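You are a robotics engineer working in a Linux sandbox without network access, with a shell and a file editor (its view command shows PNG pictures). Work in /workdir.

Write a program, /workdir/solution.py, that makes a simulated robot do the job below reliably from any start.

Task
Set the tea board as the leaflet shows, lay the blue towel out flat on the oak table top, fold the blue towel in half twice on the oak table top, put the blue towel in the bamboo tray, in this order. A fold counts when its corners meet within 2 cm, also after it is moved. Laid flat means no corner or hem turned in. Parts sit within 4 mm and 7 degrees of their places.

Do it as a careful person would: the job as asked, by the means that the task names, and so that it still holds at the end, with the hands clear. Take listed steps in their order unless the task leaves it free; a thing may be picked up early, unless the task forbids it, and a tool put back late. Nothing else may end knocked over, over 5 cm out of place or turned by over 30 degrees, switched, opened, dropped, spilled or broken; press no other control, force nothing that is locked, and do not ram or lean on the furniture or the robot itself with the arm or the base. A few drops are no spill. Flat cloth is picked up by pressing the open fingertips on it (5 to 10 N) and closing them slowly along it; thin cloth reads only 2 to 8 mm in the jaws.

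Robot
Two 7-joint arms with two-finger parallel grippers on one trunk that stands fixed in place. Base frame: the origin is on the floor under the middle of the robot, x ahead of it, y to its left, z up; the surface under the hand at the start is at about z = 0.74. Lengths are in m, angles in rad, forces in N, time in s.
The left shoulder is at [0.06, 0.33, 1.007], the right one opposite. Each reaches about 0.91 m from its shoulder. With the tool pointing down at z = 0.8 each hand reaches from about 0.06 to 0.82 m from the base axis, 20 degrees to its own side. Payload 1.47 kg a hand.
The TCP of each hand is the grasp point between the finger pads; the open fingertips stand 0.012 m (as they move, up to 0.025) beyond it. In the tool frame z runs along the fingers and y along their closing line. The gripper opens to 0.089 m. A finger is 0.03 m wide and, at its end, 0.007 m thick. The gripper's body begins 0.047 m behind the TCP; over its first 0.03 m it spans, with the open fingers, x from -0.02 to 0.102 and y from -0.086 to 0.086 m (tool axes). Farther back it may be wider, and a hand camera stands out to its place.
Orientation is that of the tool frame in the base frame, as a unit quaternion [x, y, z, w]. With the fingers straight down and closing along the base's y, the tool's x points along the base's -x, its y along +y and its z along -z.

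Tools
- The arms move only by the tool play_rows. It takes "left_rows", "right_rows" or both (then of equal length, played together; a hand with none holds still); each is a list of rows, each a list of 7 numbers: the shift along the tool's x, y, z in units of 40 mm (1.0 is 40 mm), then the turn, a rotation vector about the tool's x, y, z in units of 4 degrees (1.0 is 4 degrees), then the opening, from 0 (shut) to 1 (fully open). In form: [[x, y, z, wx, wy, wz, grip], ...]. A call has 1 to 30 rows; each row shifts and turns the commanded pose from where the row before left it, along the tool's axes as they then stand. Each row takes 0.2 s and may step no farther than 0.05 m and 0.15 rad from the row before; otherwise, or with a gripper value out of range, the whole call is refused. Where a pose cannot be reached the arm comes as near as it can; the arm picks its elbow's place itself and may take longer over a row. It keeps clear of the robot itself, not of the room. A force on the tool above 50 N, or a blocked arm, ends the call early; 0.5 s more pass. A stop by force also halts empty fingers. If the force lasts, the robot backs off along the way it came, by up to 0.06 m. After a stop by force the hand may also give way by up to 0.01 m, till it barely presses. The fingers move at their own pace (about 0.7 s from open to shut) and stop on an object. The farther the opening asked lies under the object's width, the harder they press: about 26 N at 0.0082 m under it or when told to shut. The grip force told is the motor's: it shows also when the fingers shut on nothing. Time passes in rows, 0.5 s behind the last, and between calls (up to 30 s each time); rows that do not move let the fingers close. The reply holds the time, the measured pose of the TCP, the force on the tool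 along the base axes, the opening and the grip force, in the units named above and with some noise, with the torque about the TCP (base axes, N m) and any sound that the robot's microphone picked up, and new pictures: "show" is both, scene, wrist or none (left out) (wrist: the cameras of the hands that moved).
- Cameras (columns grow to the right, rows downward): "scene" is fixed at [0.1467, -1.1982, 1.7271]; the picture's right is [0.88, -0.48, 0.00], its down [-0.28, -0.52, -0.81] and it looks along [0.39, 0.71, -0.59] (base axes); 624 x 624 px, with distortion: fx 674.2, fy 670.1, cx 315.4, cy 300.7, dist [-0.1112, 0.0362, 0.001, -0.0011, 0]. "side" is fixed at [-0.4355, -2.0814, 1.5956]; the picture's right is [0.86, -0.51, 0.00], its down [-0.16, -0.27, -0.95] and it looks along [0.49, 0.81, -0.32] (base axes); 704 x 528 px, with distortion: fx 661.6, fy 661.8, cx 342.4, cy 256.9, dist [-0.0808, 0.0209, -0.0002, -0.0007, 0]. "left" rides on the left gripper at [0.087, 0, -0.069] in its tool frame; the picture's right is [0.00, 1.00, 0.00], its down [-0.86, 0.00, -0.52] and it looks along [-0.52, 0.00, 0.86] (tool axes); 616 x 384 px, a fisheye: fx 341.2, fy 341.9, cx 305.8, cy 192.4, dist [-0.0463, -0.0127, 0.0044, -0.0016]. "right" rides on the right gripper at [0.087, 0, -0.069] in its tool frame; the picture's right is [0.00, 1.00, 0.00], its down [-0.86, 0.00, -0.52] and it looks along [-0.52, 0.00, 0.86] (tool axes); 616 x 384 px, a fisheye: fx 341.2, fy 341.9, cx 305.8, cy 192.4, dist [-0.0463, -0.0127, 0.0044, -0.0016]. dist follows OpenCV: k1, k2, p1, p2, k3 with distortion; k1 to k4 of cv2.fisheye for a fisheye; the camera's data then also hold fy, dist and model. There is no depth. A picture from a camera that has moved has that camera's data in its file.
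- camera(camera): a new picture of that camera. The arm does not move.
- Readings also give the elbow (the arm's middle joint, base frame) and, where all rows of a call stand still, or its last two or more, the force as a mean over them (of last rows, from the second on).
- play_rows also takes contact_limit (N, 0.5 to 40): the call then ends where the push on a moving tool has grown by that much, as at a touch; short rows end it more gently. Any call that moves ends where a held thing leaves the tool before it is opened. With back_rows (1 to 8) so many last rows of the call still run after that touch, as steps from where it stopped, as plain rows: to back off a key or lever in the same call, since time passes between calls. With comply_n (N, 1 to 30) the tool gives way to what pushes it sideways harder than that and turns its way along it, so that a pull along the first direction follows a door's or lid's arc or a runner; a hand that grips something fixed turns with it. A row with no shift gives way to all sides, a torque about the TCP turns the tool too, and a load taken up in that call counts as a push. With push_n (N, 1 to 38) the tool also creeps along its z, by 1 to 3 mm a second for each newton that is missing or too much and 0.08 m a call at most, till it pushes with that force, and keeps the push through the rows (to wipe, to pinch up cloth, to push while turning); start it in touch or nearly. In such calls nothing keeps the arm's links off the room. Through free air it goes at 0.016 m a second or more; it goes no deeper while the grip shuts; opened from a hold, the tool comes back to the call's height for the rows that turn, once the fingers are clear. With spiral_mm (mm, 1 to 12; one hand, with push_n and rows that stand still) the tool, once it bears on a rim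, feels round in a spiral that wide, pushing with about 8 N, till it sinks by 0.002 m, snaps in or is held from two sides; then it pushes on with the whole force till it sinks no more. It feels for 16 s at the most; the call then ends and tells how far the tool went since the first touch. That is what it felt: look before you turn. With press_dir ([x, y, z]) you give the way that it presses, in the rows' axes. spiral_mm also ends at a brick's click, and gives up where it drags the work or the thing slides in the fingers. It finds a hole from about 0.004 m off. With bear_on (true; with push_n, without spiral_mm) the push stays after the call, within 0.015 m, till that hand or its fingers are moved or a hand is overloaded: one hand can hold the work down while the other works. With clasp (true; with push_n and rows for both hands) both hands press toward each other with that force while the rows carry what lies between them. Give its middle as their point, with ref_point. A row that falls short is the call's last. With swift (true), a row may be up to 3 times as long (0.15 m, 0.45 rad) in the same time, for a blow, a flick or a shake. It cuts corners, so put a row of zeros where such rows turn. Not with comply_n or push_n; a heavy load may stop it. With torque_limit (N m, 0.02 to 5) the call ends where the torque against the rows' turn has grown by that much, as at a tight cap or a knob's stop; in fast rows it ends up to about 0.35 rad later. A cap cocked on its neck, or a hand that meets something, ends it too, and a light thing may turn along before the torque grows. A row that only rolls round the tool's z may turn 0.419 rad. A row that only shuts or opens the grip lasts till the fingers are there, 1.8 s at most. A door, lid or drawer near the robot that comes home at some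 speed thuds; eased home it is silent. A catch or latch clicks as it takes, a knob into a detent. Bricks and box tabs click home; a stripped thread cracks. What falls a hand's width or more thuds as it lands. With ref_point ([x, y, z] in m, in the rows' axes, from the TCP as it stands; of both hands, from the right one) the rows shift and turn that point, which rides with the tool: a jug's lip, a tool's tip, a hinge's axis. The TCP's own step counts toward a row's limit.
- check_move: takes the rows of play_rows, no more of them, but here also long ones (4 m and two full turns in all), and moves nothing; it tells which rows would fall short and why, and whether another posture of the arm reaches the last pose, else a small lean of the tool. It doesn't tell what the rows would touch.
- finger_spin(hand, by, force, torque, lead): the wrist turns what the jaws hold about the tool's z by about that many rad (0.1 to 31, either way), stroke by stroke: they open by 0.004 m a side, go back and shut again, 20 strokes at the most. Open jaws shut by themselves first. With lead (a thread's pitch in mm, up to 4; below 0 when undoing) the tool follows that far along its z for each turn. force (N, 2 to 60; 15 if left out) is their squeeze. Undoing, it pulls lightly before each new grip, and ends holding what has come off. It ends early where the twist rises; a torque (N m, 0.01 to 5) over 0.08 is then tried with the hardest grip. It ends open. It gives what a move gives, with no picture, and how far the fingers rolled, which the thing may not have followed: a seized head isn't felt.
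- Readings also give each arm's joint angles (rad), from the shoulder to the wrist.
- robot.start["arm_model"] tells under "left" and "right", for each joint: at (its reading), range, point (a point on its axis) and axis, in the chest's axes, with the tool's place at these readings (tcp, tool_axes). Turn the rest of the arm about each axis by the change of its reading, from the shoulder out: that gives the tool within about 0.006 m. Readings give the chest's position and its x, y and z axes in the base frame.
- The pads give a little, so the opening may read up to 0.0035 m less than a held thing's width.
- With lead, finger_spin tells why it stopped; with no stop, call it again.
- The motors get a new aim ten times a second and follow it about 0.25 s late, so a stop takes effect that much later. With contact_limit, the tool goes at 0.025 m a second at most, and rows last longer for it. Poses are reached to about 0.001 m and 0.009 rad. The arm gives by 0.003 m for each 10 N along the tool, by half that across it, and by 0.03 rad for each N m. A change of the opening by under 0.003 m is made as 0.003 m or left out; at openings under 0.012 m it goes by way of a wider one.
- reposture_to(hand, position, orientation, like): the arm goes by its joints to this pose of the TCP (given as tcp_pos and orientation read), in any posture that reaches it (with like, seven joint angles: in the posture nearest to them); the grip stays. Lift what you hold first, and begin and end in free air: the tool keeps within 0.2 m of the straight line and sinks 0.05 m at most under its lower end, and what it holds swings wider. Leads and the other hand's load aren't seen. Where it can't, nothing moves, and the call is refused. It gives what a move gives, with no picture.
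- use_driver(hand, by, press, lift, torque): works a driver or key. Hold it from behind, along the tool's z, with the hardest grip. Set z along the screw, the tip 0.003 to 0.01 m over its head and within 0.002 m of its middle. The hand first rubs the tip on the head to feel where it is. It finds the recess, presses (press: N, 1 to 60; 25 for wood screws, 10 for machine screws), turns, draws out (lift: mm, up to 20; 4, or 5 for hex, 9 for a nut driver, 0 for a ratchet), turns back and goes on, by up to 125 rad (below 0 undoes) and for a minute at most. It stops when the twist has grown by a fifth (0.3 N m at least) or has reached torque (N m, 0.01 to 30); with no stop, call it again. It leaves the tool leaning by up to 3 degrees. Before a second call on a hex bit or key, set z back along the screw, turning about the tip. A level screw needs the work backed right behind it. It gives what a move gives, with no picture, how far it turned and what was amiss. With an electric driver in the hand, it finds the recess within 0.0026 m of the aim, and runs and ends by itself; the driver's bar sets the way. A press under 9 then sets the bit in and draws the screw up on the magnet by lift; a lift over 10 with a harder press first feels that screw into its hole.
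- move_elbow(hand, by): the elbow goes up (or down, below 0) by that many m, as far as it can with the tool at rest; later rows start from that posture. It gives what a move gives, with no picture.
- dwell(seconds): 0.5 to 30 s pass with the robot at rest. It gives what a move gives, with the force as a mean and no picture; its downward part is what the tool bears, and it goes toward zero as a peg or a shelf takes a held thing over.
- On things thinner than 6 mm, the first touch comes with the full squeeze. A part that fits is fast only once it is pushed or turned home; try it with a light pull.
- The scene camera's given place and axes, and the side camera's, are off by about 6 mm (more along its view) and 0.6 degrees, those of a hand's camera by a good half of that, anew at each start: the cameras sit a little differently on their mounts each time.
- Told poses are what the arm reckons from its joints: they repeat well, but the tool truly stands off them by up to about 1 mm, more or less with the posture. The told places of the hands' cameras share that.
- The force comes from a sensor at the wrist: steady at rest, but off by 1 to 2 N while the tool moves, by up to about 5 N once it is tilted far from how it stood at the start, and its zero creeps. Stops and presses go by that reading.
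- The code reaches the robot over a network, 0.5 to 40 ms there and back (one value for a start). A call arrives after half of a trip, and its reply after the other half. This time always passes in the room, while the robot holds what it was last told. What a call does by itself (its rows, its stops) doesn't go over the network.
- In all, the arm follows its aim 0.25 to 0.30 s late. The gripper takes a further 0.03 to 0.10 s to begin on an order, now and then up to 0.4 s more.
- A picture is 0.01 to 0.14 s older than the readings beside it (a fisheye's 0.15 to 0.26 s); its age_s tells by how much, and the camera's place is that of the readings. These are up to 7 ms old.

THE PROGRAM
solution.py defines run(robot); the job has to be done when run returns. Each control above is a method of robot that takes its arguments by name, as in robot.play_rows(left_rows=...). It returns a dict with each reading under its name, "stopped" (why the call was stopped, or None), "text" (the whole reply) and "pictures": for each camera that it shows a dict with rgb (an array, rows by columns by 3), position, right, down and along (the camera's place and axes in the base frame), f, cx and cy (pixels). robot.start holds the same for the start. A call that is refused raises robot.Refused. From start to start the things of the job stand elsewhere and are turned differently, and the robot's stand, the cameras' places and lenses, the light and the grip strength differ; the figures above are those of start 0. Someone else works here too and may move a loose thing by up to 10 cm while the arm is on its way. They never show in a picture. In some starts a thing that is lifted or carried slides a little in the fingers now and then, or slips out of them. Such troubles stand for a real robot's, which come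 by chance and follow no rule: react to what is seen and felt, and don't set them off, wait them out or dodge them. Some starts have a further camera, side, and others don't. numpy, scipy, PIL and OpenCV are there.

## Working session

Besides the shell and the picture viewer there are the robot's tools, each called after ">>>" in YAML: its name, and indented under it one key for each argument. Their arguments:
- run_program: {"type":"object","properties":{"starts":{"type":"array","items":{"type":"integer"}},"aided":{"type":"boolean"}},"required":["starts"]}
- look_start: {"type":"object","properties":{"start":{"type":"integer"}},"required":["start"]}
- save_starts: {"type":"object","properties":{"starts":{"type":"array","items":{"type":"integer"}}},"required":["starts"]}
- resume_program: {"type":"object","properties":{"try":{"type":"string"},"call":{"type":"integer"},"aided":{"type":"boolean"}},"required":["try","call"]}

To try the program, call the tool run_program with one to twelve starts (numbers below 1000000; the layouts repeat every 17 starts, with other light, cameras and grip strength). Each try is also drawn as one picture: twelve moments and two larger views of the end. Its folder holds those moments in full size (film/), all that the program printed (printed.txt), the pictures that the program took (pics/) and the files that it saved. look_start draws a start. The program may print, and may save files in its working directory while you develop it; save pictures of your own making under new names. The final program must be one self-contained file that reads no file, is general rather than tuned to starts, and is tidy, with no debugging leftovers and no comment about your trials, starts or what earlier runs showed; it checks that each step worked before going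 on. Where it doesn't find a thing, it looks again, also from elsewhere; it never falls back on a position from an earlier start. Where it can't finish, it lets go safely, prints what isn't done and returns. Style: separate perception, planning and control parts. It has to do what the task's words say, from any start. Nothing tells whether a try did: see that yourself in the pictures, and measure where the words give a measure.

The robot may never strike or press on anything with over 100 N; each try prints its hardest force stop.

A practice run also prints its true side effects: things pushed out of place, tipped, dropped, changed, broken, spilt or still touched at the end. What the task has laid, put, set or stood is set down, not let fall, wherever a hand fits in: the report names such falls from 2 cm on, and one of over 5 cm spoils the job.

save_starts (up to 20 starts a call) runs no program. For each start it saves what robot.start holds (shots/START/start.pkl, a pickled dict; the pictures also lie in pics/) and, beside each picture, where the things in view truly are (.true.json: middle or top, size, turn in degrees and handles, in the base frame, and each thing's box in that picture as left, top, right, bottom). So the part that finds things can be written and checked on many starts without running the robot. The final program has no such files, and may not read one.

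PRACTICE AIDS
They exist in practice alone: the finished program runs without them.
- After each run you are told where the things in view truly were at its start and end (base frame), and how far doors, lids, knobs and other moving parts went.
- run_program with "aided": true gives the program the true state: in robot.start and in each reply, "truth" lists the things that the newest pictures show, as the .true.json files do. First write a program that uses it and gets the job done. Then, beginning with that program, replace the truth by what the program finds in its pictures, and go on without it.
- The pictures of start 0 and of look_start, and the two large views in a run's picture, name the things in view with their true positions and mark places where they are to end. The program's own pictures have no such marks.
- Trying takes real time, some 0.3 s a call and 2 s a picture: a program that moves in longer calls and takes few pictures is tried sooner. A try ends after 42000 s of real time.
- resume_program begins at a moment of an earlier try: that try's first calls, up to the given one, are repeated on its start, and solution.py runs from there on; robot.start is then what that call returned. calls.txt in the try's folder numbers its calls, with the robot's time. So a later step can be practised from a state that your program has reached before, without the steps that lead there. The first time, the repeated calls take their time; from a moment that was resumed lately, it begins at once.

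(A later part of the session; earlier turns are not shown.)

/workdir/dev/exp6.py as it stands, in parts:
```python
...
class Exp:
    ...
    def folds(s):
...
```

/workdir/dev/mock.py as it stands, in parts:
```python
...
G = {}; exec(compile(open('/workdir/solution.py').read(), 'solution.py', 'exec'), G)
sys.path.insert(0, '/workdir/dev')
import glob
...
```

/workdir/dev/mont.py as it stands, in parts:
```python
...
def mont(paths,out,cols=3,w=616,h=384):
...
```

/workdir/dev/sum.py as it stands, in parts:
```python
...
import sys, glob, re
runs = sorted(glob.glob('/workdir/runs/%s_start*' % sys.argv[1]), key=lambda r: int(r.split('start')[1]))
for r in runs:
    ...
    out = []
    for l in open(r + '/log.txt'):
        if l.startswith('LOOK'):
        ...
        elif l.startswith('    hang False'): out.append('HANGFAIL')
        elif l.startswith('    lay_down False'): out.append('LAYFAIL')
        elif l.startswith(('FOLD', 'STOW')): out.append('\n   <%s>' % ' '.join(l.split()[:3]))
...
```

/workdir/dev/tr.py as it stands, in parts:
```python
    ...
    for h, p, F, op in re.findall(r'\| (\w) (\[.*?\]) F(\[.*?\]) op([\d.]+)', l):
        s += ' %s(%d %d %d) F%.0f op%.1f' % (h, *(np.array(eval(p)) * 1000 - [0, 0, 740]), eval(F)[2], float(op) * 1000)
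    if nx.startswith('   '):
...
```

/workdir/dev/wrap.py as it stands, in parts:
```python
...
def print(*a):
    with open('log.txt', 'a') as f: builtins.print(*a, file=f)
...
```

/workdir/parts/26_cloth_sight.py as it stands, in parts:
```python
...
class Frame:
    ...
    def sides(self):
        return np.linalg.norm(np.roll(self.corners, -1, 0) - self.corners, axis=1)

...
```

View /tmp/a.png

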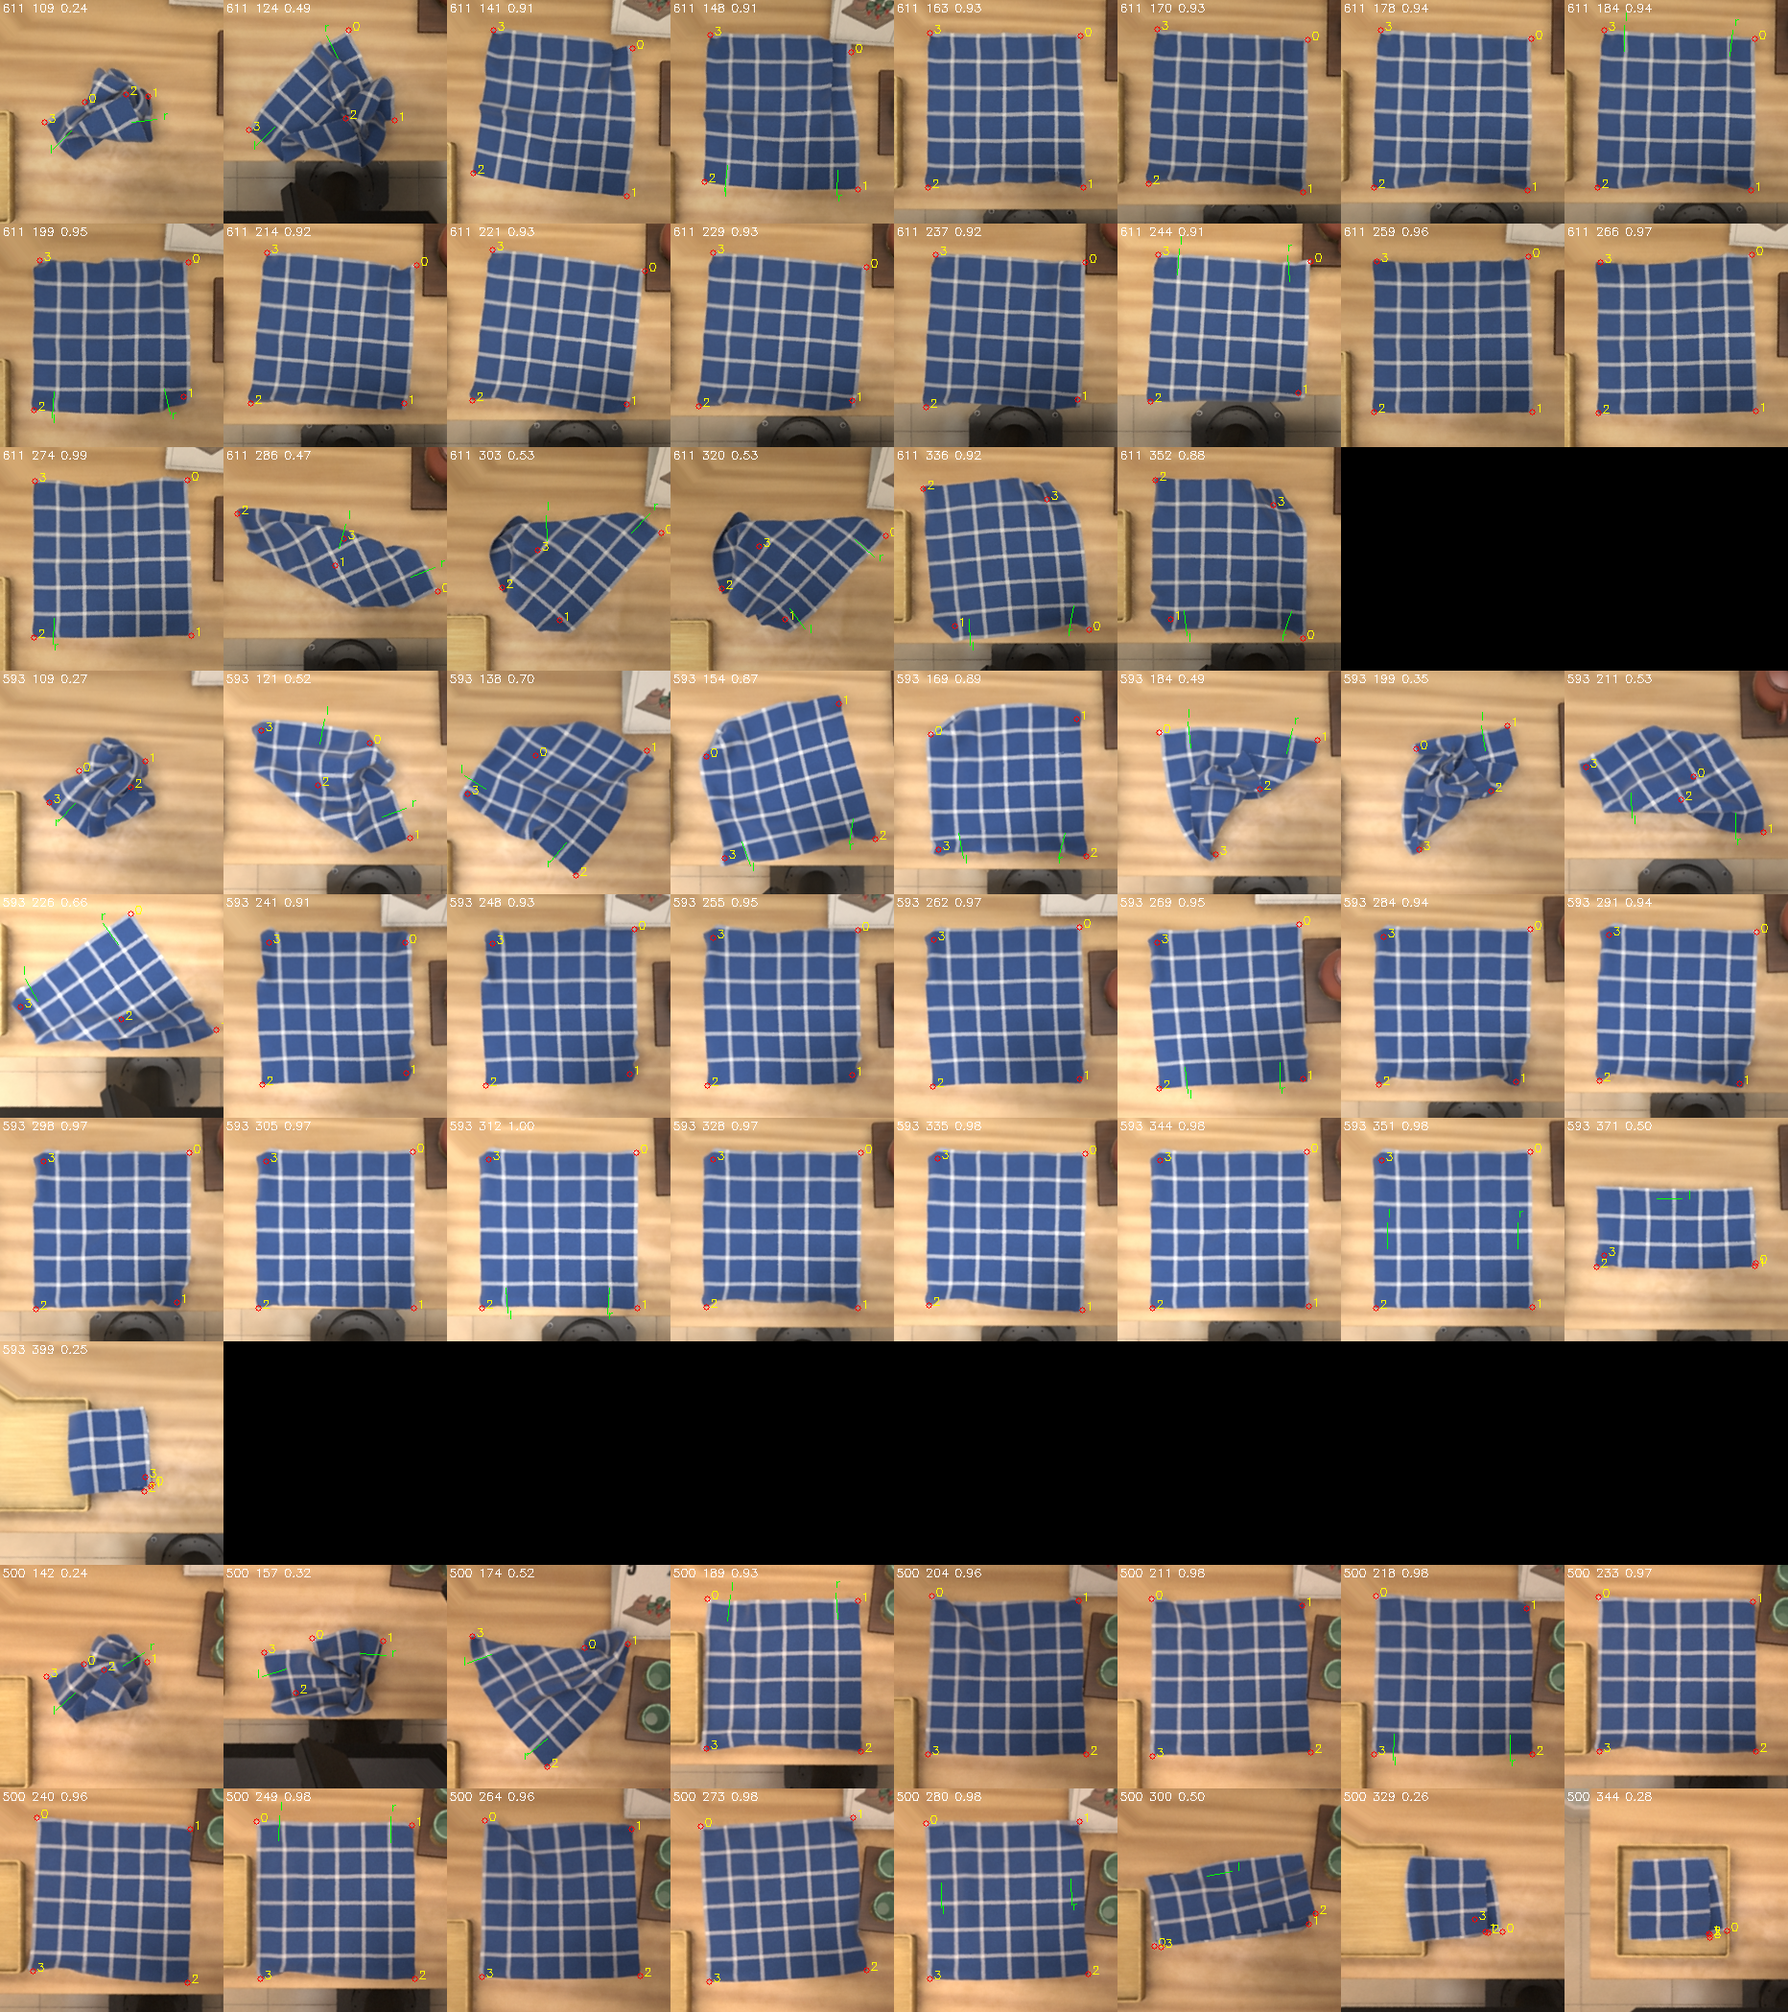

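```bash
cd /workdir; cat > dev/folds.py <<'EOF'
"""numbers of the folds: folds.py RUN"""
import sys, glob, re, numpy as np
for r in sorted(glob.glob('/workdir/runs/%s_start*' % sys.argv[1]), key=lambda r: int(r.split('start')[1])):
    on = False
    for l in open(r + '/log.txt'):
        C = np.array(eval(l[l.rindex('[['):])) * 1000 - [0, 0, 740] if ']]' in l and 'd01' in l else None
        c = lambda: ' '.join('(%d %d %d)' % tuple(np.round(p)) for p in C) + ' top%d' % round(float(l.split('top ')[1].split()[0]) * 1000 - 740) if C is not None else ''
        if l.startswith('VARIANT'): v = l.strip(); on = False
        if l.startswith('SPREAD'): on = True; print('==', r.split('start')[1], v, '\n   flat ', c())
        if not on: continue
        if l.startswith(('    pinch', '    shift', '    scoop')): print('  ', l.strip()[:70])
        if l.startswith('  TAKE'): print('  ', l.strip()[:150])
        if l.startswith(('    hang', '    lay_down', '    draw')): print('  ', l.split()[0], l.split()[1][0], c())
        if l.startswith('LOOK'): sides = re.search(r'sides.*rag \d+', l)
        if l.startswith(('FOLD', 'STOW')):
            print('  ', ' '.join(l.split()[:7]), sides and sides.group(0), c())
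            if l.startswith('STOW') or 'False' in l: on = False
EOF
python3 dev/folds.py 028 | head -150
```

```text
== 408 VARIANT 0.052 0.044 0.2 
   flat  (608 -197 1) (314 -193 -5) (324 101 -7) (614 94 1) top7
   pinch True {'right': 0.0024, 'left': 0.0024} call 222
   TAKE True turn 0.12 merit 0.029 {'right': ([0.461, -0.172], 180, -1.57), 'left': ([0.468, 0.072], 179, 4.69)}
   hang T (406 -205 15) (374 -179 18) (367 79 9) (368 86 11) top160
   lay_down T (467 -204 1) (460 -188 2) (432 89 1) (435 92 1) top26
   FOLD1 True 18.4 call 234 misfit 6.1 sides [296 143 289 149] gaps [4 7 0 2] rag 6 (466 -204 1) (459 -187 2) (432 89 1) (435 92 1) top23
   pinch True {'left': 0.006} call 245
   TAKE True turn 0.00 merit 0.030 {'left': ([0.574, -0.046], 95, 3.23)}
   shift_grip True {'left': 0.0036} call 251
   hang T (397 -128 48) (400 -137 53) (392 -104 53) (396 -113 49) top196
   lay_down T (401 -21 2) (404 -21 3) (395 -2 2) (403 -15 1) top39
   draw T (415 45 2) (417 47 4) (406 61 2) (416 50 1) top53
   FOLD2 True 18.7 call 262 misfit 6.0 sides [153 147 148 154] gaps [11  1  2  3] rag 9 (415 45 2) (417 46 4) (406 61 2) (416 49 1) top40
   scoop True {'left': 0.0041} call 269
   draw T (412 194 8) (415 195 10) (406 204 7) (413 196 6) top42
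   STOWED True 12.4 call 275 misfit 5.8 sides [150 152 148 142] gaps [1 8 2 2] rag 5 (412 197 8) (414 199 10) (405 207 7) (413 199 6) top20
== 408 VARIANT 0.052 0.072 0.2 
   flat  (640 -193 7) (631 98 5) (339 87 2) (349 -204 1) top11
   pinch True {'right': 0.0024, 'left': 0.0024} call 419
   TAKE True turn -0.04 merit 0.029 {'right': ([0.493, -0.175], 3, -1.53), 'left': ([0.484, 0.069], 2, 4.76)}
   hang T (385 -177 27) (391 113 26) (375 117 27) (379 -174 30) top173
   lay_down T (462 -179 1) (464 116 1) (464 118 4) (460 -175 3) top39
   FOLD1 True 4.6 call 431 misfit 5.5 sides [299 149 289 146] gaps [7 7 2 1] rag 5 (461 -179 1) (463 116 1) (462 117 3) (460 -175 3) top13
   pinch True {'left': 0.0068} call 442
   TAKE True turn 0.00 merit 0.030 {'left': ([0.586, -0.03], 91, 0.01)}
   shift_grip True {'left': 0.0077} call 448
   hang T (447 -129 17) (410 -132 43) (398 -119 52) (423 -143 45) top181
   lay_down T (454 -43 1) (408 -19 6) (399 -5 2) (437 -34 2) top45
   draw T (466 21 1) (420 51 6) (409 62 2) (446 40 1) top61
== 426 VARIANT 0.052 0.072 0.2 
   flat  (720 -101 1) (430 -103 1) (418 184 1) (710 193 1) top10
   pinch True {'right': 0.0032, 'left': 0.0025} call 173
   TAKE True turn -0.03 merit 0.029 {'right': ([0.573, -0.075], 0, -1.57), 'left': ([0.567, 0.167], 1, 4.73)}
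   hang T (339 -124 29) (322 -113 28) (328 174 27) (330 170 30) top171
   lay_down T (426 -125 6) (423 -116 7) (420 173 2) (422 172 1) top38
   FOLD1 True 9.7 call 185 misfit 18.4 sides [129 288 136 294] gaps [4 2 1 7] rag 16 (425 -125 5) (422 -116 7) (419 173 2) (421 172 1) top26
   pinch True {'left': 0.0076} call 197
   TAKE True turn 0.00 merit 0.030 {'left': ([0.53, 0.026], 90, 0.0)}
   shift_grip True {'left': 0.0097} call 203
   hang T (451 -69 9) (373 -69 42) (375 -42 26) (505 54 4) top176
   lay_down F (450 -70 5) (366 37 2) (373 21 1) (507 55 1) top90
   FOLD2 False 143.5 call 220 misfit inf None (451 -70 5) (364 43 2) (373 22 1) (507 55 1) top52
== 426 VARIANT 0.052 0.044 0.0 
   flat  (589 -129 13) (305 -119 1) (306 173 1) (597 159 1) top13
   pinch True {'right': 0.0068, 'left': 0.0025} call 372
   TAKE True turn 0.01 merit 0.030 {'right': ([0.448, -0.099], 179, -1.59), 'left': ([0.45, 0.145], 178, 4.68)}
   hang T (337 -126 24) (324 -96 23) (332 172 14) (335 162 13) top158
   lay_down T (423 -125 15) (420 -99 18) (407 169 9) (412 164 9) top31
   FOLD1 True 28.6 call 385 misfit 18.2 sides [299 129 290 140] gaps [3 5 3 2] rag 10 (419 -126 11) (414 -99 19) (406 169 8) (412 163 8) top30
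   pinch True {'left': 0.0068} call 397
   TAKE True turn 0.00 merit 0.030 {'left': ([0.526, 0.027], 91, 0.02)}
   shift_grip True {'left': 0.0032} call 403
   hang T (389 -79 16) (387 -81 37) (379 -49 33) (395 -44 22) top185
   lay_down F (385 -14 7) (385 2 12) (374 17 2) (402 19 1) top98
== 444 VARIANT 0.04 0.044 0.0 
   flat  (517 155 15) (518 -135 1) (229 -131 1) (233 163 1) top15
   pinch True {'right': 0.0023, 'left': 0.0023} call 189
   TAKE True turn 0.02 merit 0.030 {'right': ([0.375, -0.109], 179, -1.59), 'left': ([0.38, 0.135], 179, 4.69)}
   hang T (255 160 23) (237 -127 20) (236 -133 13) (246 159 14) top159
   lay_down T (310 164 1) (309 -129 2) (305 -132 3) (306 162 1) top28
   FOLD1 True 5.1 call 201 misfit 2.3 sides [147 294 147 294] gaps [3 1 1 6] rag 5 (310 164 1) (309 -129 2) (305 -132 3) (306 162 1) top10
   pinch True {'left': 0.005} call 213
   TAKE True turn 0.00 merit 0.030 {'left': ([0.432, 0.015], 90, 0.0)}
   shift_grip True {'left': 0.0043} call 219
   hang T (278 -69 31) (280 -88 35) (268 -92 37) (268 -59 34) top183
   lay_down T (269 16 8) (267 15 11) (263 16 11) (264 23 5) top35
   draw T (270 97 6) (267 96 9) (263 97 9) (264 104 4) top52
   FOLD2 True 9.9 call 231 misfit 4.7 sides [152 147 146 152] gaps [6 4 2 1] rag 7 (270 97 8) (268 96 10) (264 97 11) (265 104 5) top45
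   scoop True {'left': 0.0043} call 239
   draw T (270 232 12) (268 232 15) (264 232 16) (265 237 10) top35
   STOWED True 7.3 call 245 misfit 3.6 sides [149 147 151 146] gaps [4 2 4 2] rag 3 (270 232 12) (267 232 15) (264 233 16) (265 237 10) top20
== 444 VARIANT 0.04 0.072 0.0 
   flat  (312 -130 1) (605 -153 8) (622 140 3) (329 152 11) top11
   pinch True {'right': 0.0023, 'left': 0.0036} call 336
   TAKE True turn 0.05 merit 0.030 {'right': ([0.464, -0.117], 175, -1.65), 'left': ([0.477, 0.125], 176, 4.65)}
   hang T (244 -126 26) (248 -132 30) (241 160 27) (225 148 28) top174
   lay_down T (320 -129 1) (329 -134 1) (322 161 3) (322 153 19) top38
   FOLD1 True 17.5 call 348 misfit 19.3 sides [293 155 292 128] gaps [6 6 6 4] rag 7 (319 -130 1) (328 -134 1) (321 160 3) (321 153 19) top25
   pinch True {'left': 0.004} call 360
   TAKE True turn 0.00 merit 0.030 {'left': ([0.442, 0.017], 95, 0.09)}
   shift_grip True {'left': 0.0033} call 366
   hang T (267 -66 35) (281 -66 18) (281 -57 15) (280 -43 37) top184
   lay_down T (261 16 1) (276 0 4) (279 2 3) (290 45 1) top44
   draw T (260 97 1) (275 80 4) (278 82 3) (289 125 1) top54
   FOLD2 True 46.3 call 378 misfit 17.6 sides [165 147 161 156] gaps [ 5 16  1 16] rag 12 (260 97 1) (275 80 4) (278 82 3) (289 124 1) top50
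   scoop True {'left': 0.0033} call 386
   draw T (260 248 6) (280 232 9) (283 232 8) (280 246 6) top49
   STOWED True 28.1 call 392 misfit 15.8 sides [163 150 152 145] gaps [ 5 19  1 13] rag 14 (260 248 6) (280 232 9) (283 232 8) (280 246 6) top30
== 500 VARIANT 0.04 0.072 0.2 
   flat  (691 244 3) (683 -39 27) (408 -60 1) (399 237 1) top28
   pinch True {'right': 0.0024, 'left': 0.0036} call 288
   TAKE True turn 0.06 merit 0.005 {'right': ([0.551, -0.029], 2, -1.54), 'left': ([0.544, 0.216], 1, 4.73)}
   hang T (309 237 25) (311 -54 38) (313 -71 66) (300 224 29) top173
   lay_down T (377 245 2) (419 -43 17) (438 -57 5) (376 233 2) top38
   FOLD1 True 26.8 call 300 misfit 15.9 sides [303 153 293 132] gaps [ 3 22  7  0] rag 15 (377 245 2) (418 -43 17) (438 -57 6) (376 233 1) top26
   pinch True {'left': 0.0048} call 311
   TAKE True turn 0.00 merit 0.030 {'left': ([0.516, 0.111], 100, 0.17)}
   shift_grip True {'left': 0.0033} call 317
   hang T (308 7 18) (309 -17 52) (306 -17 49) (317 15 46) top193
   lay_down T (314 50 1) (317 78 19) (314 72 21) (341 103 1) top41
   draw T (324 120 1) (323 150 17) (321 145 19) (348 172 1) top55
   FOLD2 True 57.3 call 329 misfit 32.0 sides [180 143 158 160] gaps [ 6 10  7 12] rag 9 (324 120 1) (324 150 18) (323 145 21) (348 172 1) top55
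   scoop True {'left': 0.0027} call 338
   draw T (326 267 15) (321 299 24) (319 296 26) (314 300 9) top43
   STOWED False 35.6 call 344 misfit 38.6 sides [186 147 150 150] gaps [ 7 13  7  3] rag 10 (326 267 15) (320 299 23) (318 297 25) (314 300 9) top30
== 519 VARIANT 0.052 0.044 0.0 
   flat  (293 283 1) (573 209 1) (514 -72 1) (231 2 1) top8
   pinch True {'right': 0.0024, 'left': 0.0024} call 179
   TAKE True turn 0.22 merit 0.030 {'right': ([0.377, -0.011], 166, -1.82), 'left': ([0.429, 0.224], 165, 4.44)}
   hang T (286 260 12) (304 244 13) (301 -43 14) (289 -33 12) top158
   lay_down T (356 262 1) (361 252 1) (360 -42 1) (355 -33 4) top26
   FOLD1 True 10.7 call 191 misfit 8.3 sides [149 287 146 303] gaps [10  1  0  7] rag 7 (355 261 1) (360 252 1) (359 -42 1) (354 -33 4) top17
   pinch True {'left': 0.0036} call 202
   TAKE True turn 0.00 merit 0.030 {'left': ([0.481, 0.113], 91, 0.01)}
   shift_grip True {'left': 0.0036} call 208
   hang T (321 44 28) (351 36 13) (341 29 14) (326 18 31) top189
   lay_down T (323 122 1) (353 99 1) (342 99 2) (326 114 5) top42
   draw T (322 201 1) (352 179 1) (341 178 2) (325 193 5) top57
   FOLD2 True 37.8 call 219 misfit 23.4 sides [171 152 148 154] gaps [ 3 15  4  7] rag 12 (322 201 1) (352 178 1) (341 178 2) (325 193 6) top34
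   scoop True {'left': 0.0032} call 227
   draw T (317 350 6) (346 331 6) (336 330 8) (321 347 11) top47
   STOWED True 35.2 call 234 misfit 23.4 sides [171 152 148 145] gaps [ 4 16  4  2] rag 13 (317 351 6) (346 331 6) (336 331 8) (321 348 11) top33
== 538 VARIANT 0.052 0.072 0.0 
   flat  (596 160 7) (602 -128 1) (306 -131 1) (304 162 1) top9
   pinch True {'right': 0.0024, 'left': 0.0024} call 219
   TAKE True turn -0.01 merit 0.030 {'right': ([0.454, -0.106], 0, -1.57), 'left': ([0.452, 0.137], -1, 4.7)}
   hang T (255 159 30) (239 -131 29) (228 -131 28) (246 156 27) top174
   lay_down T (322 162 1) (322 -131 1) (321 -133 2) (318 160 2) top38
   FOLD1 True 4.6 call 231 misfit 6.4 sides [293 148 289 151] gaps [6 6 1 1] rag 4 (321 162 1) (321 -130 1) (320 -133 2) (317 160 2) top12
   pinch True {'left': 0.004} call 242
   TAKE True turn 0.00 merit 0.030 {'left': ([0.446, 0.014], 90, -0.0)}
   shift_grip True {'left': 0.0032} call 248
   hang T (283 -57 2) (273 -76 32) (263 -78 36) (277 -55 29) top181
   lay_down T (279 -9 1) (268 16 4) (260 19 4) (272 23 1) top47
   draw T (277 70 1) (266 95 4) (258 98 3) (271 102 1) top62
   FOLD2 True 33.3 call 260 misfit 26.7 sides [174 151 155 159] gaps [ 4 19  2 15] rag 15 (277 70 1) (266 95 4) (259 98 3) (271 102 1) top60
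   scoop True {'left': 0.0032} call 269
   draw T (285 214 8) (271 241 9) (265 243 9) (278 242 6) top49
   STOWED True 35.2 call 275 misfit 33.6 sides [181 157 150 146] gaps [ 6 19  4 10] rag 15 (285 214 8) (271 241 9) (265 243 9) (278 242 6) top38
== 556 VARIANT 0.04 0.044 0.2 
   flat  (555 -74 13) (272 -78 1) (265 217 1) (561 212 2) top13
   pinch True {'right': 0.0025, 'left': 0.0025} call 209
   TAKE True turn -0.01 merit 0.030 {'right': ([0.414, -0.053], 0, -1.57), 'left': ([0.412, 0.191], -1, 4.7)}
   hang T (312 -71 20) (293 -75 14) (293 220 15) (296 212 11) top160
   lay_down T (360 -79 1) (358 -76 1) (356 220 4) (357 216 2) top26
   FOLD1 True 4.6 call 221 misfit 2.8 sides [146 292 150 297] gaps [6 1 1 4] rag 5 (360 -79 1) (358 -76 1) (356 220 4) (357 216 2) top10
   pinch True {'left': 0.0059} call 232
   TAKE True turn 0.00 merit 0.030 {'left': ([0.482, 0.071], 89, -0.01)}
   shift_grip True {'left': 0.0045} call 238
```

```bash
cd /workdir; python3 dev/folds.py 028 | tail -n +151 | cut -c1-170; cat > dev/tags.py <<'EOF'
"""tags.py RUN tag,tag,.. start[:round] ... : montage of SNAP pictures; env CROP=x0,y0,x1,y1 W H"""
import sys, os, cv2, numpy as np
sys.path.insert(0, '/workdir/dev'); from mont import mont
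tags = sys.argv[2].split(','); ims = []
crop = [int(v) for v in os.environ.get('CROP', '0,0,616,384').split(',')]
for a in sys.argv[3:]:
    s, rnd = (a + ':0').split(':')[:2]; r = f'/workdir/runs/{sys.argv[1]}_start{s}'
    part = open(r + '/log.txt').read().split('VARIANT')[int(rnd) + 1]; used = {}
    for t in tags:
        F = [l.split()[2] for l in part.split('\n') if l.startswith('   SNAP ' + t + ' ')]; k = used.get(t, 0); used[t] = k + 1
        im = cv2.imread(r + '/' + F[k])[crop[1]:crop[3], crop[0]:crop[2]].copy() if k < len(F) else np.zeros((crop[3] - crop[1], crop[2] - crop[0], 3), np.uint8)
        g = float(os.environ.get('GAMMA', 0.75)); im = (255 * (im / 255.) ** g).astype(np.uint8)
        cv2.putText(im, a + ' ' + t, (3, 13), 0, .45, (0, 255, 255), 1); ims.append(im)
mont(ims, '/tmp/a.png', int(os.environ.get('COLS', len(tags))), int(os.environ.get('W', 462)), int(os.environ.get('H', 288)))
EOF
python3 dev/tags.py 028 2pinched,2shifted,2hung,2laid 444 556 408 538 519 408:1 574
```

```text
   hang T (320 3 39) (310 -24 42) (313 21 43) (312 13 43) top187
   lay_down T (328 77 2) (324 68 18) (315 108 1) (322 94 1) top40
   draw T (335 140 1) (336 140 7) (325 150 1) (332 141 1) top57
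   FOLD2 True 16.7 call 249 misfit 11.8 sides [159 152 138 153] gaps [6 8 3 5] rag 7 (335 139 1) (336 139 7) (325 150 1) (332 141 1) top33
   scoop True {'left': 0.0053} call 257
   draw T (325 289 7) (327 290 14) (317 296 7) (323 290 6) top38
   STOWED True 14.1 call 264 misfit 5.8 sides [153 150 146 144] gaps [3 7 2 2] rag 5 (325 290 7) (327 292 14) (317 298 6) (323 291 6) top19
== 556 VARIANT 0.04 0.072 0.2 
   flat  (659 217 15) (683 -64 1) (403 -99 1) (369 193 1) top15
   pinch True {'right': 0.0025, 'left': 0.0045} call 405
   TAKE True turn -0.11 merit 0.029 {'right': ([0.545, -0.058], 8, -1.44), 'left': ([0.517, 0.182], 5, 4.81)}
   hang T (312 212 34) (285 -73 33) (285 -71 29) (294 217 35) top172
   lay_down T (379 221 1) (387 -71 17) (376 -73 10) (373 217 1) top38
   FOLD1 True 13.2 call 417 misfit 13.5 sides [298 156 287 134] gaps [ 8 11  7  1] rag 8 (378 221 1) (385 -71 17) (374 -73 10) (372 217 1) top22
   pinch True {'left': 0.0109} call 428
   TAKE True turn 0.00 merit 0.030 {'left': ([0.494, 0.071], 93, 0.05)}
   shift_grip True {'left': 0.0087} call 434
   hang T (407 76 1) (432 -8 4) (296 -11 69) (331 -22 38) top192
   lay_down T (414 103 1) (445 17 1) (305 125 1) (326 78 7) top53
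   draw T (419 169 2) (460 92 1) (293 177 1) (335 154 8) top66
== 574 VARIANT 0.052 0.072 0.2 
   flat  (648 149 8) (649 -144 1) (360 -154 1) (353 143 1) top8
   pinch True {'right': 0.0023, 'left': 0.0036} call 163
   TAKE True turn -0.01 merit 0.029 {'right': ([0.504, -0.123], 2, -1.54), 'left': ([0.501, 0.121], 1, 4.74)}
   hang T (392 150 29) (384 -143 25) (378 -149 26) (381 148 27) top172
   lay_down T (466 152 1) (464 -143 1) (460 -150 1) (463 149 1) top39
   FOLD1 True 8.6 call 175 misfit 13.4 sides [298 155 291 134] gaps [7 4 6 1] rag 5 (465 152 1) (464 -143 1) (459 -150 1) (462 148 1) top22
   pinch True {'left': 0.0084} call 186
   TAKE True turn 0.00 merit 0.030 {'left': ([0.585, -0.0], 93, 0.06)}
   shift_grip True {'left': 0.0107} call 192
   hang T (522 39 1) (538 -63 1) (407 -67 51) (419 -34 36) top186
   lay_down T (525 43 1) (550 -53 5) (409 29 1) (426 20 3) top49
   draw T (530 90 1) (557 23 6) (412 108 1) (428 95 4) top54
   FOLD2 False 168.2 call 204 misfit inf None (530 90 1) (557 23 6) (412 108 1) (428 95 3) top51
== 593 VARIANT 0.052 0.044 0.0 
   flat  (615 -111 1) (322 -115 1) (320 178 2) (599 167 1) top8
   pinch True {'right': 0.0024, 'left': 0.0024} call 359
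   TAKE True turn 0.00 merit 0.029 {'right': ([0.469, -0.089], -180, -1.56), 'left': ([0.469, 0.156], -180, 4.71)}
   hang T (353 -107 15) (352 -101 15) (336 189 11) (339 174 24) top159
   lay_down T (412 -107 3) (406 -104 1) (405 190 8) (426 175 9) top27
   FOLD1 True 25.3 call 371 misfit 2.9 sides [148 292 149 296] gaps [9 3 1 3] rag 6 (412 -106 3) (406 -104 1) (405 190 8) (426 176 9) top15
   pinch True {'left': 0.0065} call 382
   TAKE True turn 0.00 merit 0.030 {'left': ([0.533, 0.044], 89, -0.01)}
   shift_grip True {'left': 0.0041} call 388
   hang T (378 -24 29) (376 -22 32) (367 -2 32) (391 -5 39) top186
   lay_down T (375 65 5) (373 67 6) (363 80 2) (390 79 1) top37
   draw T (377 145 4) (375 147 5) (365 160 2) (392 160 1) top54
   FOLD2 True 27.0 call 399 misfit 6.8 sides [153 154 147 154] gaps [ 6 10  7  8] rag 7 (377 145 5) (375 147 6) (365 160 2) (392 159 1) top33
   scoop True {'left': 0.0051} call 408
   draw T (372 291 10) (370 296 11) (362 299 6) (373 291 6) top39
```

View /tmp/a.png

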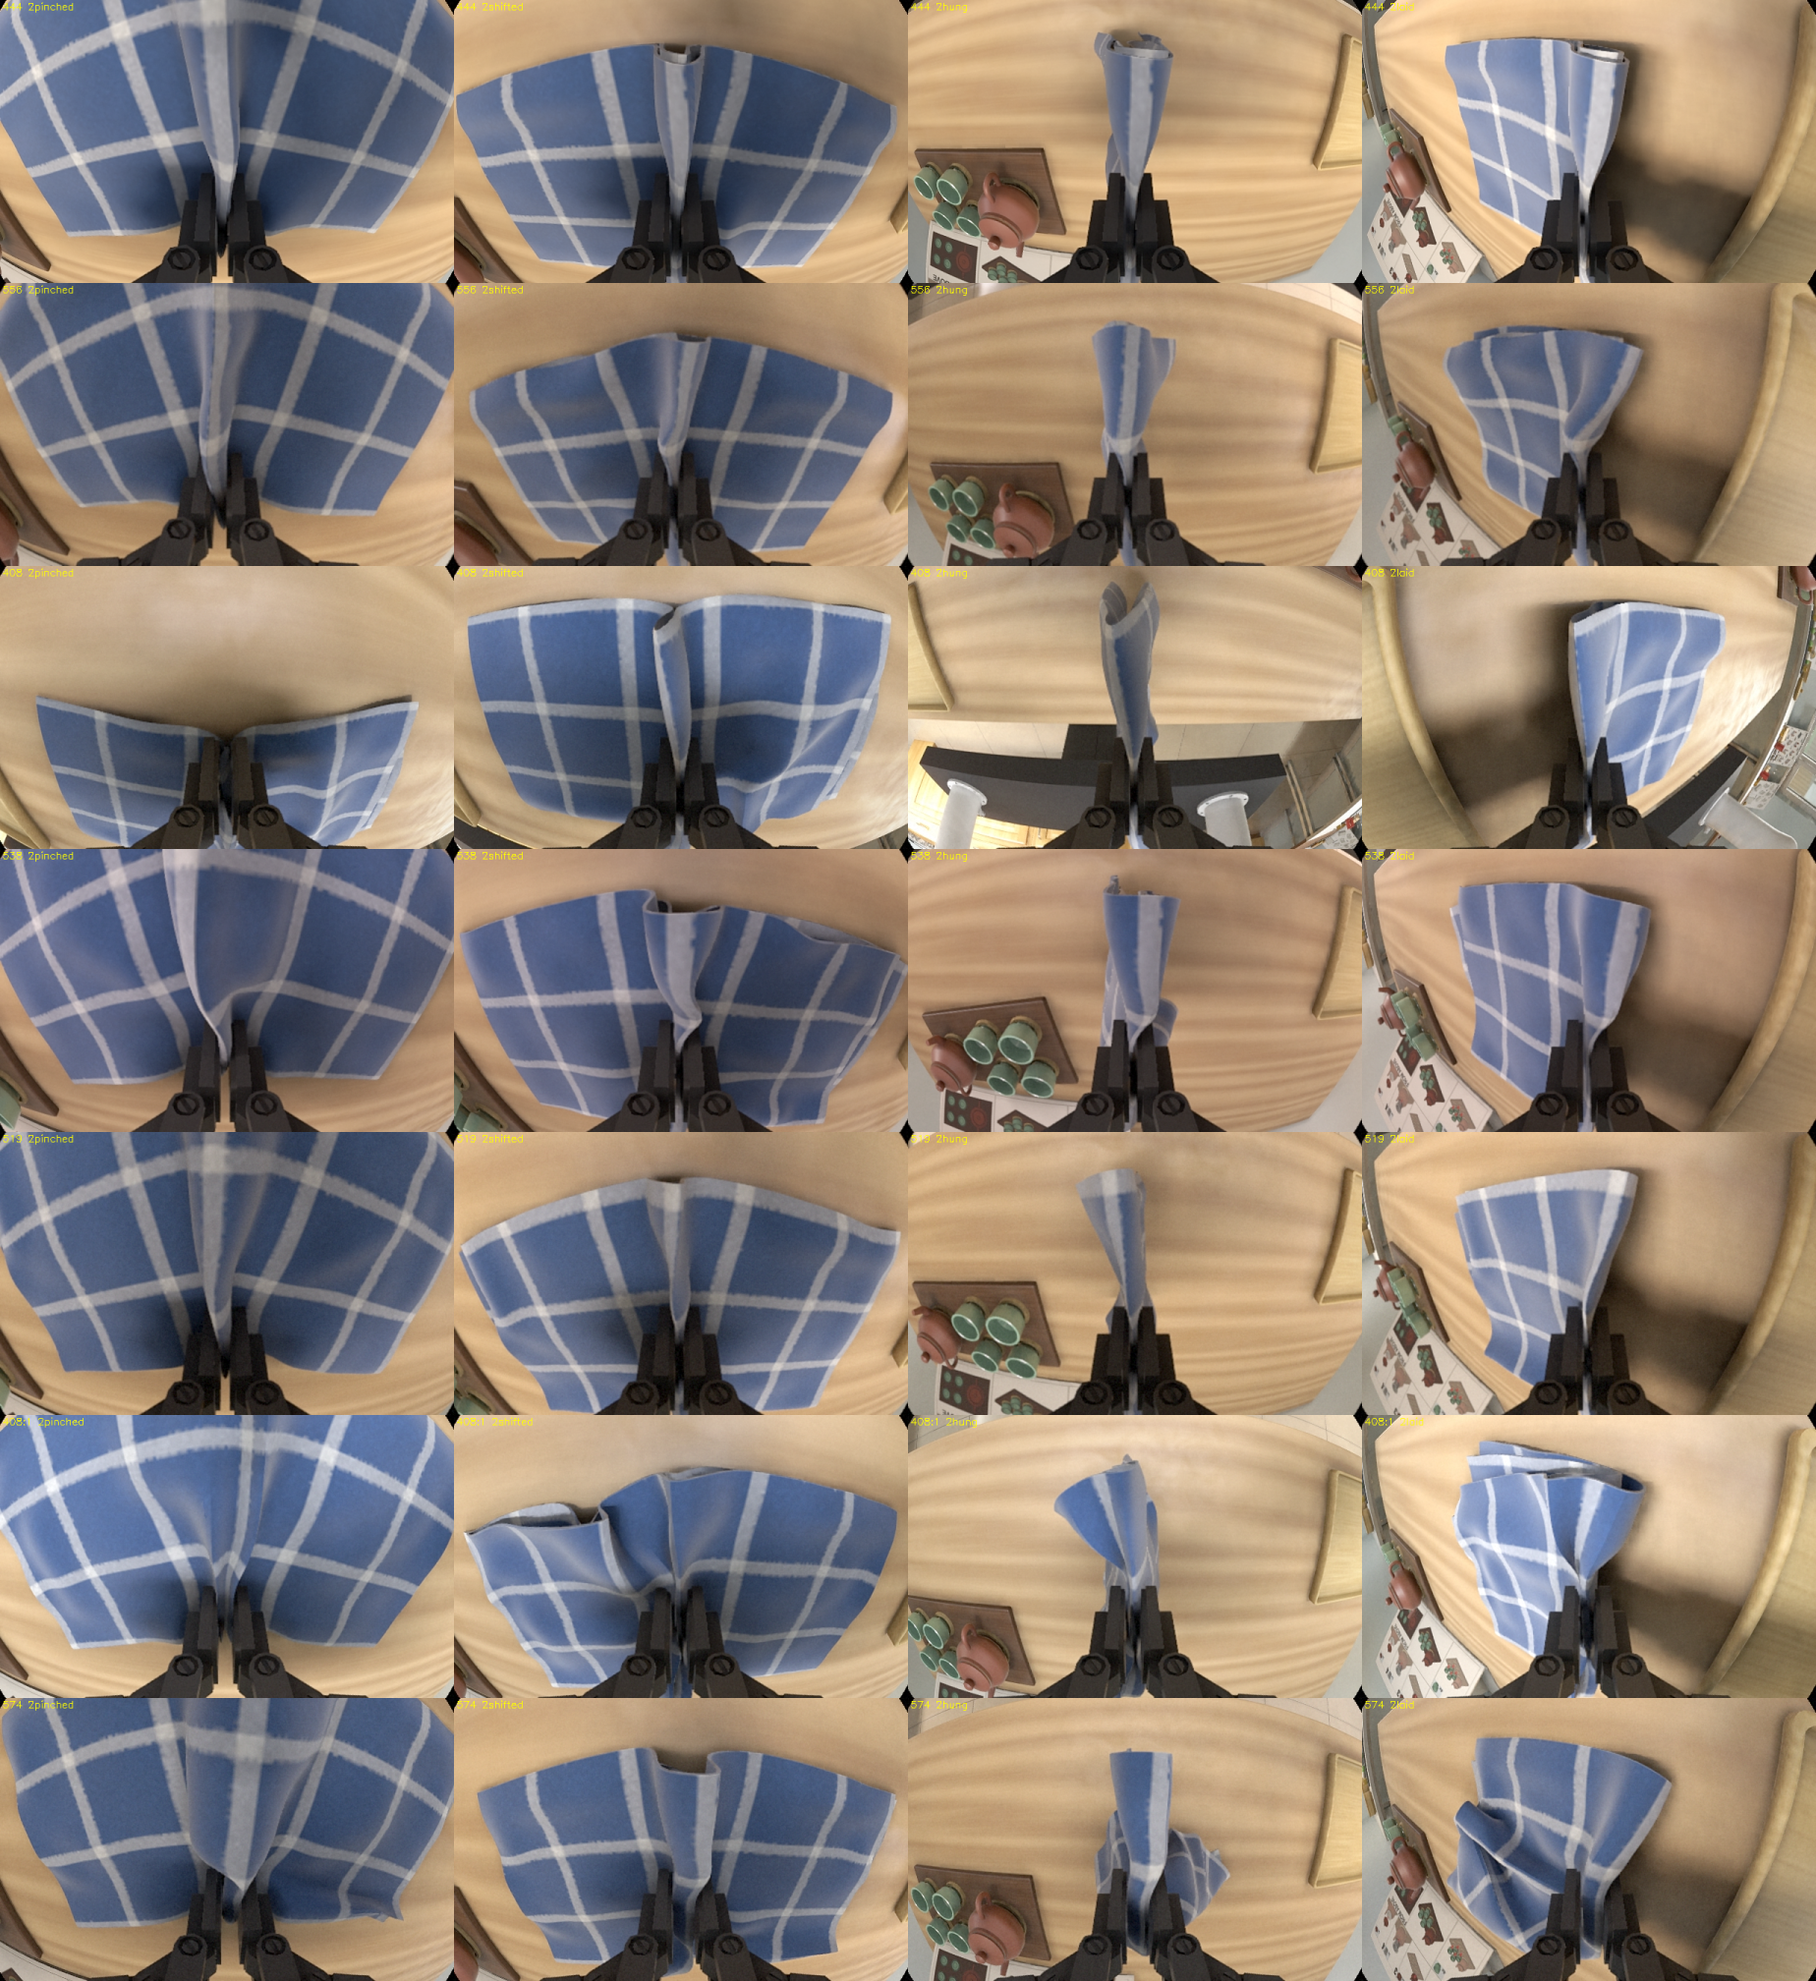

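```bash
cd /workdir
grep -h "stopped" runs/028_*/trace.txt | sed -E 's/^[0-9]+ t=[0-9.]+ real=[0-9]+ //' | cut -c1-110 | sed -E 's/[0-9.]+/N/g' | sort | uniq -c | sort -rn | head -20; grep -h "!!" runs/028_*/trace.txt | sed -E 's/.*!!//' | sed -E 's/[0-9.]+/N/g' | cut -c1-170 | sort | uniq -c | sort -rn | head
```

```text
     75 deliver/feel_into_seat/lower stopped in row N (right hand): the force on the tool changed by as much as was a
     47 hang_and_lay/stretch/carry stopped in row N (left hand): the force on the tool changed by as much as was asked
     41 deliver/feel_into_seat/lower stopped in row N (right hand): the force on the tool changed by as much as was as
     28 hang_and_lay/stretch/carry stopped in row N (right hand): the force on the tool changed by as much as was aske
     10 hang_and_lay/stretch/carry stopped in row N (left hand): the force on the tool changed by as much as was aske
      8 g/hang/carry stopped in row N (left hand): the held thing left the tool; the commanded pose is now the measure
      5 g/pinch/touch_down stopped in row N (left hand): the force on the tool changed by as much as was asked; the co
      5 g/hang/carry stopped in row N (right hand): the held thing left the tool; the commanded pose is now the measur
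      2 smooth/g/smooth stopped in row N (right hand): the held thing left the tool; the commanded pose is now the mea
      2 hang_and_lay/stretch/carry stopped in row N (right hand): the force on the tool changed by as much as was ask
      1 take_and_set/deliver/carry stopped in row N (right hand): the held thing left the tool; the commanded pose is 
     36  right hand out of reach, approached as far as the arm can: row N (row N: the arm is stretched; short by N m and N rad)
     12  left hand out of reach, approached as far as the arm can: row N (row N: the arm is stretched; short by N m and N rad)
     11  left hand out of reach, approached as far as the arm can: row N (row N: joint N, N at its end (N is at the shoulder); short by N m and N rad)
      2  left hand out of reach, approached as far as the arm can: row N (row N: joint N at its end (N is at the shoulder); short by N m and N rad)
```

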